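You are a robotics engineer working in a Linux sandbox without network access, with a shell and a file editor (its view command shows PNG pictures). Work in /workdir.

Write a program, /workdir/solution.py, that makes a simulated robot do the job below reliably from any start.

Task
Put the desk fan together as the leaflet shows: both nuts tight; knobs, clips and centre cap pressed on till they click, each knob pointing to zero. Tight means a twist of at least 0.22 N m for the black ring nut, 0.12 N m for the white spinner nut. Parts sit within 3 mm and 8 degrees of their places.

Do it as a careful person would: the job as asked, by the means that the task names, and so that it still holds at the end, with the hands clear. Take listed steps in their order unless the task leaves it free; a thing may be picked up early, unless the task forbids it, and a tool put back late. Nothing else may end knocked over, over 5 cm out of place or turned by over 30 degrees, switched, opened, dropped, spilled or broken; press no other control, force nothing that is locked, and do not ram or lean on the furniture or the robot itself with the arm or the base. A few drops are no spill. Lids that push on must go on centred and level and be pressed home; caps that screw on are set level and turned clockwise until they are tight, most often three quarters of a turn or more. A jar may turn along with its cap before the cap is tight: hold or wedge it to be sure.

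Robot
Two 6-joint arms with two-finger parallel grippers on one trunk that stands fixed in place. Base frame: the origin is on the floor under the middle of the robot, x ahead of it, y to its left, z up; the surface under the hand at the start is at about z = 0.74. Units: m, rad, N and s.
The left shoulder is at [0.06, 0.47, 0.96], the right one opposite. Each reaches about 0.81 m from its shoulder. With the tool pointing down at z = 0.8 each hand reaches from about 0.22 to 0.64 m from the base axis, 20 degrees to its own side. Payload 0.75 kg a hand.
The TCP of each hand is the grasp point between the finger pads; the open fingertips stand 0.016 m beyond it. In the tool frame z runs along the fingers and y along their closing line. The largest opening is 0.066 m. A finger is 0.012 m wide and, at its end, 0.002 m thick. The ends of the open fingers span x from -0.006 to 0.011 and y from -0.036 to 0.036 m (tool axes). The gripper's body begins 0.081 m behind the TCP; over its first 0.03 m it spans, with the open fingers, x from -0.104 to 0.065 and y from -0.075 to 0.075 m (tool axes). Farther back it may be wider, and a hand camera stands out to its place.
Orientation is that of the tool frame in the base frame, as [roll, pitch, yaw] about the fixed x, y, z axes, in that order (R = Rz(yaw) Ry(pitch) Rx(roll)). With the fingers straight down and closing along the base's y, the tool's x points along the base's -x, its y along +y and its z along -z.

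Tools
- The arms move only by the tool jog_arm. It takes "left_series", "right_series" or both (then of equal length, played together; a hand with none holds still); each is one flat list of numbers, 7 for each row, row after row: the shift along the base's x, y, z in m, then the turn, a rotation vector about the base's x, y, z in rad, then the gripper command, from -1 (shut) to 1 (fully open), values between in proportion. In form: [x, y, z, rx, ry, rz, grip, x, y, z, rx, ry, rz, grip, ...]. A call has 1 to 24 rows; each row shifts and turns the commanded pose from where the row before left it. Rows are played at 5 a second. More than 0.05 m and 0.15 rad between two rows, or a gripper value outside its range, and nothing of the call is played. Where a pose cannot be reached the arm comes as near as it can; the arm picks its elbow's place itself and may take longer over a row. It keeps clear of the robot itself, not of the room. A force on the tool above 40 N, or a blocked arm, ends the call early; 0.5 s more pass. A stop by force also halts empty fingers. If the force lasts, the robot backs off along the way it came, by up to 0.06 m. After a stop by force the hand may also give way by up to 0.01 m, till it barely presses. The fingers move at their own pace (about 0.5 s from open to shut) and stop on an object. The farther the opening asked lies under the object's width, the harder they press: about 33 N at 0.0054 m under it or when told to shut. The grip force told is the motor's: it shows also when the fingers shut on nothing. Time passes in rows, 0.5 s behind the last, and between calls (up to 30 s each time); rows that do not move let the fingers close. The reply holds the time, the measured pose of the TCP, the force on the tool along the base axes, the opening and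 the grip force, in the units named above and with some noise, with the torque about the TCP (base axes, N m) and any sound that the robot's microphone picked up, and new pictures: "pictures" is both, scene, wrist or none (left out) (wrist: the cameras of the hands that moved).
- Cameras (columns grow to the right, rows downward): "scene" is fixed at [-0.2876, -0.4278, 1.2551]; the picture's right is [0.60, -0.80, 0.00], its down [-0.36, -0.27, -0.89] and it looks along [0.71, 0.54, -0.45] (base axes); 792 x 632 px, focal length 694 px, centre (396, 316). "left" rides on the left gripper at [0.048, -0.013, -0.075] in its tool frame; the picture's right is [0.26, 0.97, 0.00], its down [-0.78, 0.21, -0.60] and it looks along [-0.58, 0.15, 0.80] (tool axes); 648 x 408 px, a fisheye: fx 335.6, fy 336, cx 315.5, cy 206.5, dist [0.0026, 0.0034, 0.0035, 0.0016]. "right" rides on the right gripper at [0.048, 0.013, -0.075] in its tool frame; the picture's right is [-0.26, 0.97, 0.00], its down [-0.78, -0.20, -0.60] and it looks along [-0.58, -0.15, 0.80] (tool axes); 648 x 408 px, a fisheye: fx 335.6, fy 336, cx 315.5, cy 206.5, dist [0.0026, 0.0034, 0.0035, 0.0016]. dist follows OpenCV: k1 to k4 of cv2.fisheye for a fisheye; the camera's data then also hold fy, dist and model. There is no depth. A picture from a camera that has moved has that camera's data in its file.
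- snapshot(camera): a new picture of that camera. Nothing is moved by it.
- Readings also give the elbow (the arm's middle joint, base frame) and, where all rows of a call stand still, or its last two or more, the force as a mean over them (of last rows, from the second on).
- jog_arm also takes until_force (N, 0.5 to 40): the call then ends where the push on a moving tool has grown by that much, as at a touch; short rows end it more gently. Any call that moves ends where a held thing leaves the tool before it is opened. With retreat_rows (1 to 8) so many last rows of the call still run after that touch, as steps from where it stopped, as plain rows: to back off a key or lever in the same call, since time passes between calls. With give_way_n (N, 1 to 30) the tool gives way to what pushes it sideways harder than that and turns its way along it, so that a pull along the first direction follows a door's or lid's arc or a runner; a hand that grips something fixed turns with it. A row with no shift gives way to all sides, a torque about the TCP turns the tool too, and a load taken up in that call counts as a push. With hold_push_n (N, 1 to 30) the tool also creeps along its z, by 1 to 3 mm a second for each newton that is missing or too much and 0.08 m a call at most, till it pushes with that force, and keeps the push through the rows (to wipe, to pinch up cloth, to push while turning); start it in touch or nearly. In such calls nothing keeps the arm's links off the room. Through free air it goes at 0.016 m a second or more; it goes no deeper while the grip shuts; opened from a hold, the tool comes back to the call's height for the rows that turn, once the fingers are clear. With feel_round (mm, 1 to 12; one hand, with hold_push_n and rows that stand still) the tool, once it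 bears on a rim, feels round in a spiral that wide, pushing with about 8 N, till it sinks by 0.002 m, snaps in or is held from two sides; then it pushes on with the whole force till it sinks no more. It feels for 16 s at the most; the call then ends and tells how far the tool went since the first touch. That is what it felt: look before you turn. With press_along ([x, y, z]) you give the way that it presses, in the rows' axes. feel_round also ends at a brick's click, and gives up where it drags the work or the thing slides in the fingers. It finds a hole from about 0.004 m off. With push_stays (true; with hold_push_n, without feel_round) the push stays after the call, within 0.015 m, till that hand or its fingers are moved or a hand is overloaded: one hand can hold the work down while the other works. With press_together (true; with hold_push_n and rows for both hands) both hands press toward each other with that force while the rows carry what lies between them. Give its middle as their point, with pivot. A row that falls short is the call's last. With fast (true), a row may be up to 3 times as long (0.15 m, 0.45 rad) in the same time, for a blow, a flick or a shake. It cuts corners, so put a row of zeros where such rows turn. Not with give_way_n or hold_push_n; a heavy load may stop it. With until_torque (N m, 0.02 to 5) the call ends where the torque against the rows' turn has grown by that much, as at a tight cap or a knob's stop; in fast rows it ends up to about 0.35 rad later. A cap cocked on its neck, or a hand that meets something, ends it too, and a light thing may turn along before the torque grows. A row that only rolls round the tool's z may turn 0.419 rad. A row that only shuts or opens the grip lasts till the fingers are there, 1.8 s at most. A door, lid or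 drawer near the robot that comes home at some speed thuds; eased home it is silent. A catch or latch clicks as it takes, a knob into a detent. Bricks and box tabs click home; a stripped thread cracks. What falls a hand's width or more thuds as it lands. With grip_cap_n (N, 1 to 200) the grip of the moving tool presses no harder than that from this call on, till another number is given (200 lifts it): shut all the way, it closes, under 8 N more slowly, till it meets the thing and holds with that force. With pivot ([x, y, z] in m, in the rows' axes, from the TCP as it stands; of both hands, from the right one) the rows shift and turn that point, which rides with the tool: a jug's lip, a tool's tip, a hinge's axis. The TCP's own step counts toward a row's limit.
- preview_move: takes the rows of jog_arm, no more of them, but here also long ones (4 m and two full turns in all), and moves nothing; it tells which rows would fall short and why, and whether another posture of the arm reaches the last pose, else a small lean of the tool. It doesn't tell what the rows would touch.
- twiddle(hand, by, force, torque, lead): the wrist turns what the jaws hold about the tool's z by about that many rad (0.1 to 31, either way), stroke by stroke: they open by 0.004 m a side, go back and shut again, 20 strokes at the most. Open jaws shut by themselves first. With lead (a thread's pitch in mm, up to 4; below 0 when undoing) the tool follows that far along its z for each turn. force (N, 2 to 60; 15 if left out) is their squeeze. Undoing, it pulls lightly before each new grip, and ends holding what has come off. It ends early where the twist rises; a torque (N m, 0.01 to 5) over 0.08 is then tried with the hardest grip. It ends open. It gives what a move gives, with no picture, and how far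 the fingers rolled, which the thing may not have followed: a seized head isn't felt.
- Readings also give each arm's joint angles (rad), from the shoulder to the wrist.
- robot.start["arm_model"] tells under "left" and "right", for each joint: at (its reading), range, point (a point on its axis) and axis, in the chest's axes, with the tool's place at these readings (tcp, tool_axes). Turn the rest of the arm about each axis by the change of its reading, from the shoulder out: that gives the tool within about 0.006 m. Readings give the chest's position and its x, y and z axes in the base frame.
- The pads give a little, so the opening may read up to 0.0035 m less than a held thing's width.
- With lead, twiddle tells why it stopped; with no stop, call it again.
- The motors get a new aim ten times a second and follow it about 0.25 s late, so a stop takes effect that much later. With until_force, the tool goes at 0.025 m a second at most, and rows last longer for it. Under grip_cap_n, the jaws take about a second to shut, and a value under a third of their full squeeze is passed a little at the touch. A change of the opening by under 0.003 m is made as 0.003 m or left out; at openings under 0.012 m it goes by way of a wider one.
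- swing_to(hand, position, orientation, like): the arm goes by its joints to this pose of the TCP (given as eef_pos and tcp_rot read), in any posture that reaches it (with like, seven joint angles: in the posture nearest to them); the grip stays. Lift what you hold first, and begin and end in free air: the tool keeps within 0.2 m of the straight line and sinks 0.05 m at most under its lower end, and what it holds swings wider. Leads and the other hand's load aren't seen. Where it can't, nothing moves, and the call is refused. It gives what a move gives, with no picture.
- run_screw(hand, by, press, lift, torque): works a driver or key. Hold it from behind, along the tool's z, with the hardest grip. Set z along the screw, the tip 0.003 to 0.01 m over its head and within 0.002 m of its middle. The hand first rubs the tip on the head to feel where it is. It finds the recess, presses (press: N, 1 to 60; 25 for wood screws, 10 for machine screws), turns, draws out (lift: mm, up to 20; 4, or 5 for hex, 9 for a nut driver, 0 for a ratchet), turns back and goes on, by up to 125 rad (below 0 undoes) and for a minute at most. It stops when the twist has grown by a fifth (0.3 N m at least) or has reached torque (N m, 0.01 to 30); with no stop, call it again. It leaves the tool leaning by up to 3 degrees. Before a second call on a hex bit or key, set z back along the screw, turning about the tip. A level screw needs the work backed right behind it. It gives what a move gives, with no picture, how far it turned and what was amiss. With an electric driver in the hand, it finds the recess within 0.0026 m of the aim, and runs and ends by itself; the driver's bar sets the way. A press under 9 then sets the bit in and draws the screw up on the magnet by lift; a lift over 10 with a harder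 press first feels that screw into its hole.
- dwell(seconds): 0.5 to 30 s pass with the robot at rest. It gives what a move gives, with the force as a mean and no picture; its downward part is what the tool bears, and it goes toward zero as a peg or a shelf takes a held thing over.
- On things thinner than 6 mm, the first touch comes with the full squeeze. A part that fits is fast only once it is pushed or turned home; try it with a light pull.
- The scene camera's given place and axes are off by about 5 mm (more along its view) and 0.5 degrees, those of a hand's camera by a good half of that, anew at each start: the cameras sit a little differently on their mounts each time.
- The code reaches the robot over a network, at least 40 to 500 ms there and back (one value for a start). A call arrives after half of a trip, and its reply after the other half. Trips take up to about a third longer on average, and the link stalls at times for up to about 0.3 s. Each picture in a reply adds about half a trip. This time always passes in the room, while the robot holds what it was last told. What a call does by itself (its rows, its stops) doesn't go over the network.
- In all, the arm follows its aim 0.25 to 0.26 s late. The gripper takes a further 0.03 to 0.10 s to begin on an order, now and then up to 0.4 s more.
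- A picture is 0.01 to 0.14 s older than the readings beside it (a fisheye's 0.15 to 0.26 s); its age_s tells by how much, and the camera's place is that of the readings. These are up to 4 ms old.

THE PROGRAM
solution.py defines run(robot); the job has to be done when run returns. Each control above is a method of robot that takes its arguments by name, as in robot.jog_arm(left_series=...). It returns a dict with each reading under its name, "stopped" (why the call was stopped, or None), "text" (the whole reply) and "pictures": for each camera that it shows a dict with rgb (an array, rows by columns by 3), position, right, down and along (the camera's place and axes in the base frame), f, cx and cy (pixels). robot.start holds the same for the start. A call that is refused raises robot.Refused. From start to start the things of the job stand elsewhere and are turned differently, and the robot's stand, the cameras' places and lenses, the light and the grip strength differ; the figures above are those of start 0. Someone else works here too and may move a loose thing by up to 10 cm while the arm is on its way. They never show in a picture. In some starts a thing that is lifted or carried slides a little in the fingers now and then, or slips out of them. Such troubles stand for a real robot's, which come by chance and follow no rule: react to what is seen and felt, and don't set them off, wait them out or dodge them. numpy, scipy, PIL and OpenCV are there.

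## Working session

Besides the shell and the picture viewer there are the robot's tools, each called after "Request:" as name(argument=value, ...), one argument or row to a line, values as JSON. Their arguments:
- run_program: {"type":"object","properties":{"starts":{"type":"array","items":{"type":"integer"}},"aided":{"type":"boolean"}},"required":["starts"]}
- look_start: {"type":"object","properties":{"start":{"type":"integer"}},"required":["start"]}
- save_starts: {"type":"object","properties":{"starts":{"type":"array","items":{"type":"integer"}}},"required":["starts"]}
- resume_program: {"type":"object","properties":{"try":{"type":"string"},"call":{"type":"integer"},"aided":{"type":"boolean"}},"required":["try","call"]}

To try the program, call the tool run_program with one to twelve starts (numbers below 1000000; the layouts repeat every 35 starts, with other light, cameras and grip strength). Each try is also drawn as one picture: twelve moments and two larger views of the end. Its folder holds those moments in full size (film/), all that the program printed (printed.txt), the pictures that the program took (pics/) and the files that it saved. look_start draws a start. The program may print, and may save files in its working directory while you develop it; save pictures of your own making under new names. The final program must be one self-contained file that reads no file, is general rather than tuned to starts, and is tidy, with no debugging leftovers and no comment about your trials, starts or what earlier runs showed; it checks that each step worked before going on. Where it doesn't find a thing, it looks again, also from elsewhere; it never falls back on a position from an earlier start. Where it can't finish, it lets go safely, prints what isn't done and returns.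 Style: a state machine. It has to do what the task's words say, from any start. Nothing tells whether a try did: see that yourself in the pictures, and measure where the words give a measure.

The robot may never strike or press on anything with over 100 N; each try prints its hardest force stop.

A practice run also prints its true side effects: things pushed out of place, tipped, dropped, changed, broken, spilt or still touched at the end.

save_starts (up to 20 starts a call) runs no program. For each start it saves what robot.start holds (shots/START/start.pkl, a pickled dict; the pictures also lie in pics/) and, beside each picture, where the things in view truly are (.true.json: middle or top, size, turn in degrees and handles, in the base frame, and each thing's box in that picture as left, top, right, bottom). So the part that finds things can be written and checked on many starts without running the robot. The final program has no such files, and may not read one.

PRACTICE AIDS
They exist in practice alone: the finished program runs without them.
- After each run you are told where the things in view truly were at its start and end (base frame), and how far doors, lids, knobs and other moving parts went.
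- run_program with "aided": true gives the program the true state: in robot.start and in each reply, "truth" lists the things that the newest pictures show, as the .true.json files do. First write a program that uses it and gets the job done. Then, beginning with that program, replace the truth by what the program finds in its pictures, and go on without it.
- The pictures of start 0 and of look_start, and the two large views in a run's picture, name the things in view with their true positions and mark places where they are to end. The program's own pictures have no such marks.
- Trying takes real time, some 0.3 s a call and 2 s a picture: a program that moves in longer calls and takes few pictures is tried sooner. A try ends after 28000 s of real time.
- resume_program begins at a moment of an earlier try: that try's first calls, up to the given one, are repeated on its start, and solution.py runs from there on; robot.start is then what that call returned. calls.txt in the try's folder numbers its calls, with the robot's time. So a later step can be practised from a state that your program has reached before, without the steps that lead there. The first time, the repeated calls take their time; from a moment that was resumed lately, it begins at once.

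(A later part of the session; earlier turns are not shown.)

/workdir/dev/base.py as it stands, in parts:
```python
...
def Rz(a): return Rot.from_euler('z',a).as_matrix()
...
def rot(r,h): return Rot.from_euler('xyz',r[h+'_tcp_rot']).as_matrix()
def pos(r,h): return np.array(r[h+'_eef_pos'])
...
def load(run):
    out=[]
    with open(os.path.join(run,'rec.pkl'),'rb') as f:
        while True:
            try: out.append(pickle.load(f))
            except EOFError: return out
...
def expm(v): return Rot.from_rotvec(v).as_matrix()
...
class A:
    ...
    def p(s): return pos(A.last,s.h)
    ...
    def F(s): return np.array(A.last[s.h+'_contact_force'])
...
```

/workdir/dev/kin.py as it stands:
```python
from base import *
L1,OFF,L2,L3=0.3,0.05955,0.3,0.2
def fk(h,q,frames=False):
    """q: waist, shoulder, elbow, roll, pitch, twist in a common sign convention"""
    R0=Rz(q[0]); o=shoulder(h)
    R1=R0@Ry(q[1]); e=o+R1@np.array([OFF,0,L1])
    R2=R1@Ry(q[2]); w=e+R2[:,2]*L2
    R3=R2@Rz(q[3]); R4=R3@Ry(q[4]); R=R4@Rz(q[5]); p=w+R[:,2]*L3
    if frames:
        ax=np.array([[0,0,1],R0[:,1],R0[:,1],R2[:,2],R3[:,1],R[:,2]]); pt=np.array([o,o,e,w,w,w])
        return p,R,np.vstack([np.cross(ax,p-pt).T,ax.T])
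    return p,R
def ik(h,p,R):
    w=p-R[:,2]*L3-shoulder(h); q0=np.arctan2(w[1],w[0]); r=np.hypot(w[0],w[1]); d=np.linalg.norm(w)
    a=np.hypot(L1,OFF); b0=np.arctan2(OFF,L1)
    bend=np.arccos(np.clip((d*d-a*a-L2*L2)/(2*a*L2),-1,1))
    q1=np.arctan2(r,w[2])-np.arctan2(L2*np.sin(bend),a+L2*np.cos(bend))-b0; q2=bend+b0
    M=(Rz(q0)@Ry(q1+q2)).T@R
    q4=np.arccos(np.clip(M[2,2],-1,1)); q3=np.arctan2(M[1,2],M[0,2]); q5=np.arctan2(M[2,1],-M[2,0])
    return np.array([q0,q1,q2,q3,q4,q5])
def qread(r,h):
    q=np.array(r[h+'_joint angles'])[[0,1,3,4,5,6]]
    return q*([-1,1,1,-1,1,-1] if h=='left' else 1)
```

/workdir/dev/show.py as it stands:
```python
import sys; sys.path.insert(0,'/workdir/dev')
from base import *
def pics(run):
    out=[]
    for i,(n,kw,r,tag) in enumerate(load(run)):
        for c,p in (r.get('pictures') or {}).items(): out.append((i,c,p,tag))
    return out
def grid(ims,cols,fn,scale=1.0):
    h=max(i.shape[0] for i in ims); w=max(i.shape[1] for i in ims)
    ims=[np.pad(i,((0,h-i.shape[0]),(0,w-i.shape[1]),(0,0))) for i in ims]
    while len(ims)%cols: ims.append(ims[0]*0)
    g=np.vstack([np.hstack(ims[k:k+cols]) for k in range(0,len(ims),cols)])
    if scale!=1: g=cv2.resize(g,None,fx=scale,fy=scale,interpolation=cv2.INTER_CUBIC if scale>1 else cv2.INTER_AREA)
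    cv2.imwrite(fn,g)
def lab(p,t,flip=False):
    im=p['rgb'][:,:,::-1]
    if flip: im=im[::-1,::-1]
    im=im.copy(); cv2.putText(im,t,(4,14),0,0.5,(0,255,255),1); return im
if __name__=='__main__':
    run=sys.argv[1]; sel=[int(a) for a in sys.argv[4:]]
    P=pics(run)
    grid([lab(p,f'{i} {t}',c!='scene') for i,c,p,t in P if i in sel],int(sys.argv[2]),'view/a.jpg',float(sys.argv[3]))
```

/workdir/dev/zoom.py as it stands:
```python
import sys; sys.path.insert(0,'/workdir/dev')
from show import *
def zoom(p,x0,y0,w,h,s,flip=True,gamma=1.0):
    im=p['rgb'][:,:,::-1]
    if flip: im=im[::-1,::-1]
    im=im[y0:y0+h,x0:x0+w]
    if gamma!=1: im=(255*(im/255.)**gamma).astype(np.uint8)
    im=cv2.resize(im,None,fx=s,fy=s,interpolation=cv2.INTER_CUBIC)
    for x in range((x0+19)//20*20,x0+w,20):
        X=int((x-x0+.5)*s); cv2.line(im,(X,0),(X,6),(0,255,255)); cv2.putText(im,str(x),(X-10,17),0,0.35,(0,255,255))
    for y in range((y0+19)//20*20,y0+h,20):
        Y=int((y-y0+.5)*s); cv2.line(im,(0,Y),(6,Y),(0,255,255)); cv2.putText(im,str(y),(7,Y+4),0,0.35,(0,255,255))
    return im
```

View /workdir/view/a.png

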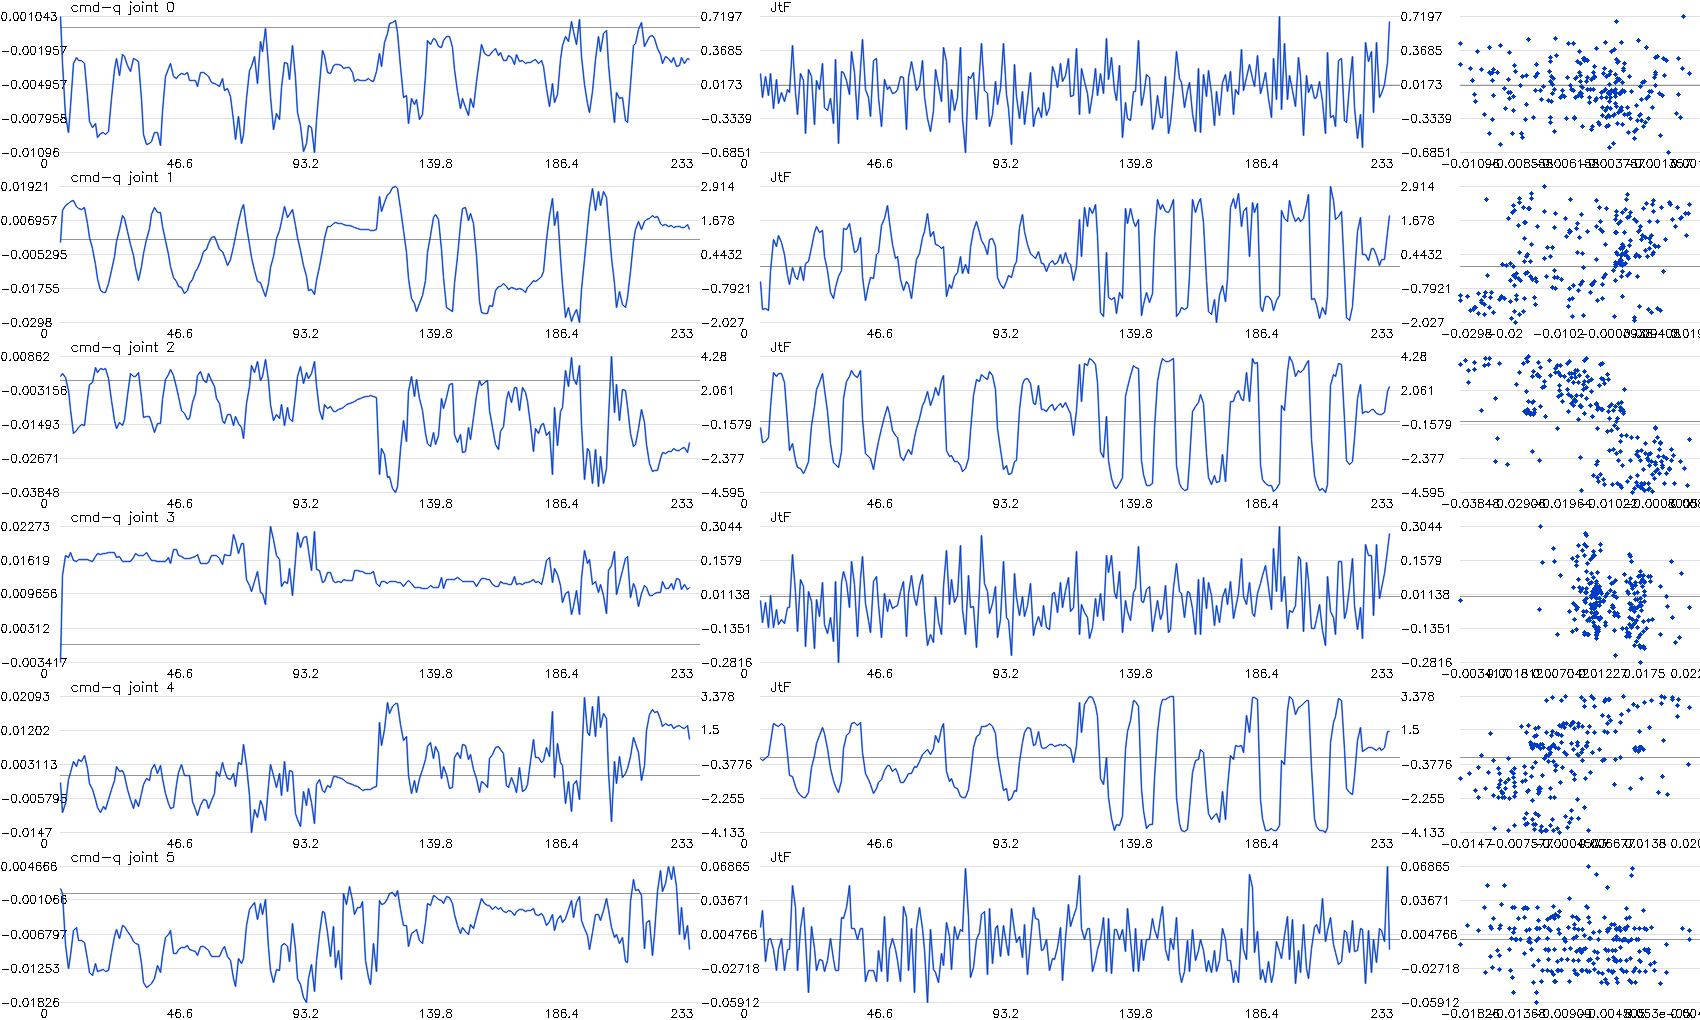

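```bash
cd /workdir; python3 - <<'E'
import sys; sys.path.insert(0,'/workdir/dev')
from kin import *
from plot import *
np.set_printoptions(precision=3,suppress=True,linewidth=200)
L=load('runs/006_start15')
h='left'
cp,cR=pos(L[0][2],h),rot(L[0][2],h)
D=[];F=[];Q=[];N=[]
for n,kw,r,tag in L[1:]:
    if n=='jog_arm':
        for row in np.array(kw['left_series']).reshape(-1,7): cp=cp+row[:3]; cR=expm(row[3:6])@cR
    q=ik(h,pos(r,h),rot(r,h)); D.append(ik(h,cp,cR)-q); Q.append(q); F.append(np.r_[r['left_contact_force'],r['left_torque']]); N.append(n)
D=np.array(D);F=np.array(F);Q=np.array(Q)
for sl in (slice(4,115),slice(120,233)):
    Fl=np.array([np.r_[Rz(q[0]).T@f[:3],Rz(q[0]).T@f[3:]] for q,f in zip(Q[sl],F[sl])])
    X=np.c_[D[sl],np.ones(len(Fl))]
    C=np.linalg.lstsq(X,Fl,rcond=None)[0]; print(C.T); print('res',(X@C-Fl).std(0),'sd',Fl.std(0))
    q=Q[sl].mean(0); q[0]=0
    J=fk(h,q,True)[2]; print('Jinv^T\n',np.linalg.inv(J).T)
E
```

```text
[[ -32.836 -377.167  936.884  131.693  607.571   92.576    5.624]
 [ -53.997   11.264   19.426   15.354   22.316    2.441   -0.418]
 [  -5.507  132.57   340.418   78.235  120.093   32.74     1.098]
 [   1.059   -1.38    -0.388  -12.89     0.024   -1.962    0.178]
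 [  -5.528    1.69    25.232    5.225   -1.864    3.909    0.057]
 [   1.793    0.147   -0.158    6.118   -0.262    2.468   -0.06 ]]
res [1.961 0.499 0.723 0.031 0.087 0.021] sd [7.546 0.532 1.684 0.044 0.198 0.024]
Jinv^T
 [[ 0.     3.362 -5.491 -0.002  2.129  0.009]
 [ 2.122 -0.    -0.     0.059 -0.008  2.107]
 [-0.    -0.96  -1.899 -0.003  2.859  0.012]
 [-0.424  0.001  0.001  1.02   0.001 -0.705]
 [-0.     0.677 -1.088 -0.001  1.41   0.006]
 [ 0.011  0.003 -0.004 -0.027  0.005 -0.981]]
[[ 771.61  -564.256 2087.588 -118.088 2773.717 -793.463   16.728]
 [   3.775    6.914   43.366   -0.036   54.728   -6.918    0.314]
 [ 206.899   60.708  633.294  -28.076  699.571 -205.891    5.721]
 [  -0.325   -0.448   -0.548  -15.696   -0.887    1.227    0.197]
 [  16.944    1.322   43.144   -1.097   45.315  -16.641    0.425]
 [   3.211   -0.144   -0.637    0.822   -1.522    0.381    0.006]]
res [5.63  0.46  1.464 0.043 0.121 0.02 ] sd [14.251  0.472  2.474  0.055  0.212  0.022]
Jinv^T
 [[ -0.      6.729 -12.626  -0.      5.897  -0.002]
 [  1.777  -0.      0.      0.038   0.      1.779]
 [ -0.      0.202  -3.714  -0.      3.512  -0.001]
 [ -0.355   0.     -0.      0.993   0.     -0.326]
 [ -0.      1.345  -2.509  -0.      2.164  -0.001]
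 [  0.008  -0.      0.001  -0.021  -0.001  -0.993]]
```

```bash
mkdir -p /workdir/src; cd /workdir; cat > src/a_geometry.py <<'E'
import math

import cv2
import numpy as np
from scipy.spatial.transform import Rotation

cv2.setNumThreads(1)

# ----------------------------------------------------------------------------------------------
# Rigid motions.  A pose is a 4 x 4 matrix; lengths are in metres, angles in radians.
# ----------------------------------------------------------------------------------------------

MM = 1e-3
DEG = math.pi / 180
UP = np.array([0.0, 0.0, 1.0])
norm = np.linalg.norm


def unit(v):
    return np.asarray(v, float) / max(norm(v), 1e-12)


def wrap(angle, period=2 * math.pi):
    return (angle + period / 2) % period - period / 2


def heading(v):
    return math.atan2(v[1], v[0])


def along(angle):
    return np.array([math.cos(angle), math.sin(angle), 0.0])


def turn(rotvec):
    return cv2.Rodrigues(np.array(rotvec, float))[0]


def turn_of(rotation):
    return Rotation.from_matrix(rotation).as_rotvec()


def rot_y(angle):
    c, s = math.cos(angle), math.sin(angle)
    return np.array([[c, 0, s], [0, 1, 0], [-s, 0, c]])


def rot_z(angle):
    c, s = math.cos(angle), math.sin(angle)
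    return np.array([[c, -s, 0], [s, c, 0], [0, 0, 1]])


def turn_between(a, b):
    """The shortest turn that takes direction a to direction b."""
    axis = np.cross(a, b)
    return turn(unit(axis) * math.atan2(norm(axis), np.dot(a, b)))


def angle_between(a, b):
    return math.atan2(norm(np.cross(a, b)), np.dot(a, b))


def pose(position=(0, 0, 0), rotation=None):
    result = np.eye(4)
    result[:3, 3] = position
    if rotation is not None:
        result[:3, :3] = rotation
    return result


def inverse(p):
    return pose(-p[:3, :3].T @ p[:3, 3], p[:3, :3].T)


def apply(p, points):
    return np.asarray(points, float) @ p[:3, :3].T + p[:3, 3]


def nudged(p, step):
    """The pose shifted by step[:3] and turned about its own origin by step[3:]."""
    return pose(p[:3, 3] + step[:3], turn(step[3:]) @ p[:3, :3])


def difference(p, q):
    """The step that nudges q to p."""
    return np.r_[p[:3, 3] - q[:3, 3], turn_of(p[:3, :3] @ q[:3, :3].T)]


def yaw_of(p):
    return math.atan2(p[1, 0] - p[0, 1], p[0, 0] + p[1, 1])
E
cat > dev/cam.py <<'E'
import sys; sys.path.insert(0,'/workdir/dev'); sys.path.insert(0,'/workdir/src')
from show import *
from a_geometry import *
np.set_printoptions(precision=4,suppress=True,linewidth=200)
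def campose(p): return pose(p['position'],Rot.from_matrix(np.c_[p['right'],p['down'],p['along']]).as_matrix())
def proj(p,P):
    P=np.atleast_2d(P)
    if p.get('model')!='fisheye': return P[:,:2]/P[:,2:]*p['f']+[p['cx']-.5,p['cy']-.5]
    r=np.hypot(P[:,0],P[:,1])+1e-12; t=np.arctan2(r,P[:,2]); k=p['dist']; t2=t*t
    d=t*(1+t2*(k[0]+t2*(k[1]+t2*(k[2]+t2*k[3]))))
    return P[:,:2]*(d/r)[:,None]*[p['f'],p['fy']]+[p['cx'],p['cy']]
def rays(p,uv):
    uv=np.atleast_2d(uv).astype(float)
    m=(uv-[p['cx'],p['cy']])/[p['f'],p['fy']]; d=np.hypot(*m.T)+1e-12; t=d.copy(); k=p['dist']
    for i in range(8): t2=t*t; t=d/(1+t2*(k[0]+t2*(k[1]+t2*(k[2]+t2*k[3]))))
    return np.c_[m/d[:,None]*np.sin(t)[:,None],np.cos(t)]
E
python3 - <<'E'
import sys; sys.path.insert(0,'/workdir/dev')
from cam import *
from zoom import zoom
P={i:p for i,c,p,t in pics('runs/005_start16')}
grid([zoom(P[i],*b,2.6) for i,b in ((4,(180,200,250,208)),(7,(170,190,250,208)),(10,(190,175,250,233)),(13,(200,170,250,238)),(16,(200,180,250,228)),(19,(200,200,250,208)))],3,'view/a.jpg')
E
```

```text
(no output)
```

View /workdir/view/a.jpg

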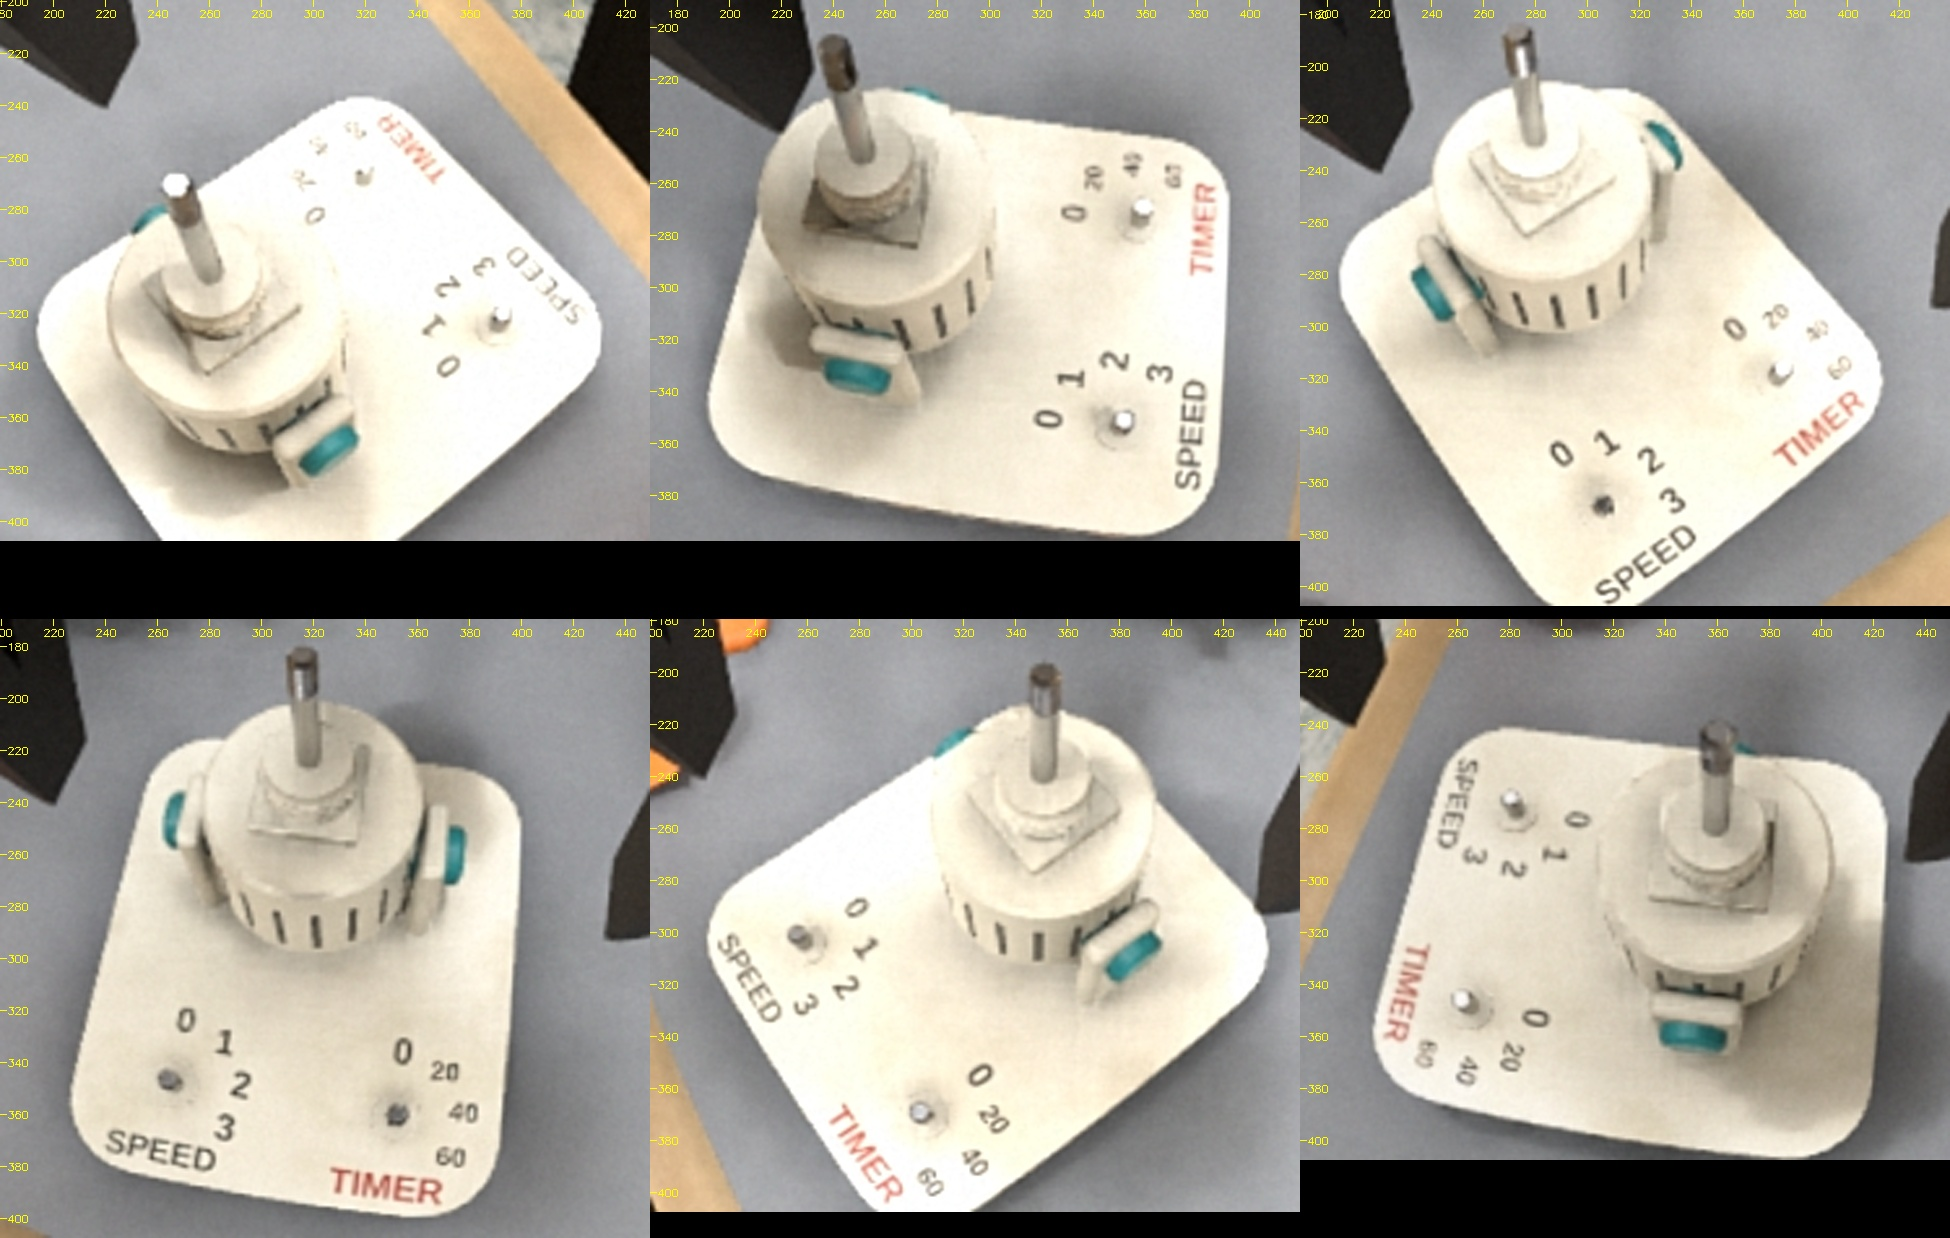

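```bash
cd /workdir; cat > dev/ba0.py <<'E'
import sys; sys.path.insert(0,'/workdir/dev')
from cam import *
from scipy.optimize import least_squares
P={i:p for i,c,p,t in pics('runs/005_start16')}
V={4:((180,200,0,0),dict(S0=(448,366),T0=(315,215),Ss=(501,317),top=(177,185),neck=(212,280),S3=(484,266),S2=(449,286))),
7:((170,190,1,0),dict(S0=(1048,419),T0=(1073,213),Ss=(1124,421),Ts=(1143,209),top=(835,47),neck=(865,157),S3=(1160,374),S2=(1115,360),T40=(1132,165),Bmm=(918,240))),
10:((190,175,2,0),dict(S0=(1561,455),T0=(1735,329),Ss=(1603,505),Ts=(1784,372),top=(1519,38),neck=(1534,143),S3=(1672,500),S2=(1650,461),Bmm=(1528,230),T60=(1840,367))),
13:((200,170,0,1),dict(S0=(186,1020),T0=(402,1051),Ss=(168,1079),Ts=(398,1114),top=(302,660),neck=(309,762),S3=(226,1127),S2=(241,1085),T60=(450,1158),T40=(463,1112),Bmm=(250,828),Bpm=(356,840))),
16:((200,180,1,1),dict(S0=(857,908),T0=(980,1075),Ss=(797,936),Ts=(919,1113),top=(1045,676),neck=(1043,778),S3=(805,1005),S2=(846,987),T60=(931,1181),T40=(973,1161),Bpm=(1033,866))),
19:((200,200,2,1),dict(S0=(1577,819),T0=(1536,1018),Ss=(1511,799),Ts=(1463,1000),top=(1718,734),neck=(1716,830),S3=(1474,857),S2=(1513,870),T60=(1425,1055),T40=(1466,1071),Bpm=(1652,897)))}
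obs=[]
for i,((x0,y0,c,r),d) in V.items():
    for k,(X,Y) in d.items(): obs.append((i,k,np.array([647-(x0+(X-c*650+.5)/2.6-.5),407-(y0+(Y-r*619+.5)/2.6-.5)])))
names=sorted({k for i,k,u in obs}); ids=list(V)
W=pose([0.383,0.113,0.748],rot_z(-83*DEG))@pose([0,0.02,0])
init=dict(S0=[-.035,-.04,.02],T0=[.035,-.04,.02],Ss=[-.035,-.06,.03],Ts=[.035,-.06,.03],top=[0,0,.144],neck=[0,0,.11],S3=[-.02,-.07,.02],S2=[-.015,-.06,.02],T60=[.05,-.07,.02],T40=[.055,-.06,.02],Bmm=[-.012,-.012,.1],Bpm=[.012,-.012,.1])
C0={i:inverse(W)@campose(P[i]) for i in ids}
def unpack(x):
    return {k:x[3*j:3*j+3] for j,k in enumerate(names)},{i:nudged(C0[i],x[3*len(names)+6*j:][:6]) for j,i in enumerate(ids)}
def res(x):
    X,C=unpack(x); r=[(proj(P[i],apply(inverse(C[i]),X[k]))[0]-u) for i,k,u in obs]
    r+=[X['top'][:2]*1e5,X['neck'][:2]*1e5,[(X['top'][2]-.144)*1e5,(X['S0'][1]-X['T0'][1])*1e5],[(X[k][2]-X['S0'][2])*1e4 for k in('T0','S3','S2','T60','T40')]]
    r+=[x[3*len(names):]*np.tile([30,30,30,5,5,5],len(ids))]
    return np.concatenate(r)
s=least_squares(res,np.r_[np.ravel([init[k] for k in names]),np.zeros(6*len(ids))])
X,C=unpack(s.x)
if __name__=='__main__':
    print(np.sqrt(np.mean(res(s.x)[:2*len(obs)]**2)))
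    for k in names: print(k,X[k]*1000)
    for i in ids: d=difference(W@C[i],campose(P[i])); print(i,d[:3]*1000,d[3:]/DEG)
    for i in (13,7):
        im=P[i]['rgb']; g=np.mgrid[60:-110:-.2,-80:80:.2]
        pts=np.c_[g[1].ravel()/1000,g[0].ravel()/1000,np.full(g[0].size,X['S0'][2])]
        uv=proj(P[i],apply(inverse(C[i]),pts)).reshape(*g[0].shape,2).astype(np.float32)
        o=cv2.remap(im[:,:,::-1],uv[...,0],uv[...,1],cv2.INTER_CUBIC)
        for x in range(-80,80,10): cv2.line(o,((x+80)*5,0),((x+80)*5,850),(255,200,0) if x else (0,0,255)); cv2.putText(o,str(x),((x+80)*5,12),0,.4,(0,0,0))
        for y in range(-110,60,10): cv2.line(o,(0,(60-y)*5),(800,(60-y)*5),(255,200,0) if y else (0,0,255)); cv2.putText(o,str(y),(0,(60-y)*5),0,.4,(0,0,0))
        cv2.imwrite(f'view/r{i}.png',o)
    cv2.imwrite('view/a.jpg',np.hstack([cv2.imread(f'view/r{i}.png') for i in (13,7)]))
E
python3 dev/ba0.py
```

```text
0.28789765877458934
Bmm [-11.6334 -12.9306  94.1654]
Bpm [ 12.2675 -12.1712  93.3471]
S0 [-31.412  -46.5308  23.8906]
S2 [-12.3392 -62.9308  23.891 ]
S3 [-14.5768 -75.8048  23.8908]
Ss [-31.2717 -65.9102  32.5588]
T0 [ 31.5926 -46.5308  23.8898]
T40 [ 50.5912 -62.8024  23.891 ]
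T60 [ 48.5407 -75.7797  23.8904]
Ts [ 31.8971 -66.2344  32.2538]
neck [ -0.       0.     104.0169]
top [  0.  -0. 144.]
4 [ 1.3811  1.3317 -3.6835] [-2.1347  3.1296  0.0683]
7 [ 2.4298  1.2314 -0.8178] [-2.1206  3.1873  0.2021]
10 [3.1783 1.0213 2.5066] [-1.891   3.0746  0.1675]
13 [4.5864 2.5817 4.5554] [-1.9643  3.3084 -0.0669]
16 [1.6844 1.2891 5.0674] [-1.4661  2.6261 -0.3674]
19 [2.9194 4.7186 0.6467] [-2.0505  3.1609 -0.1334]
```

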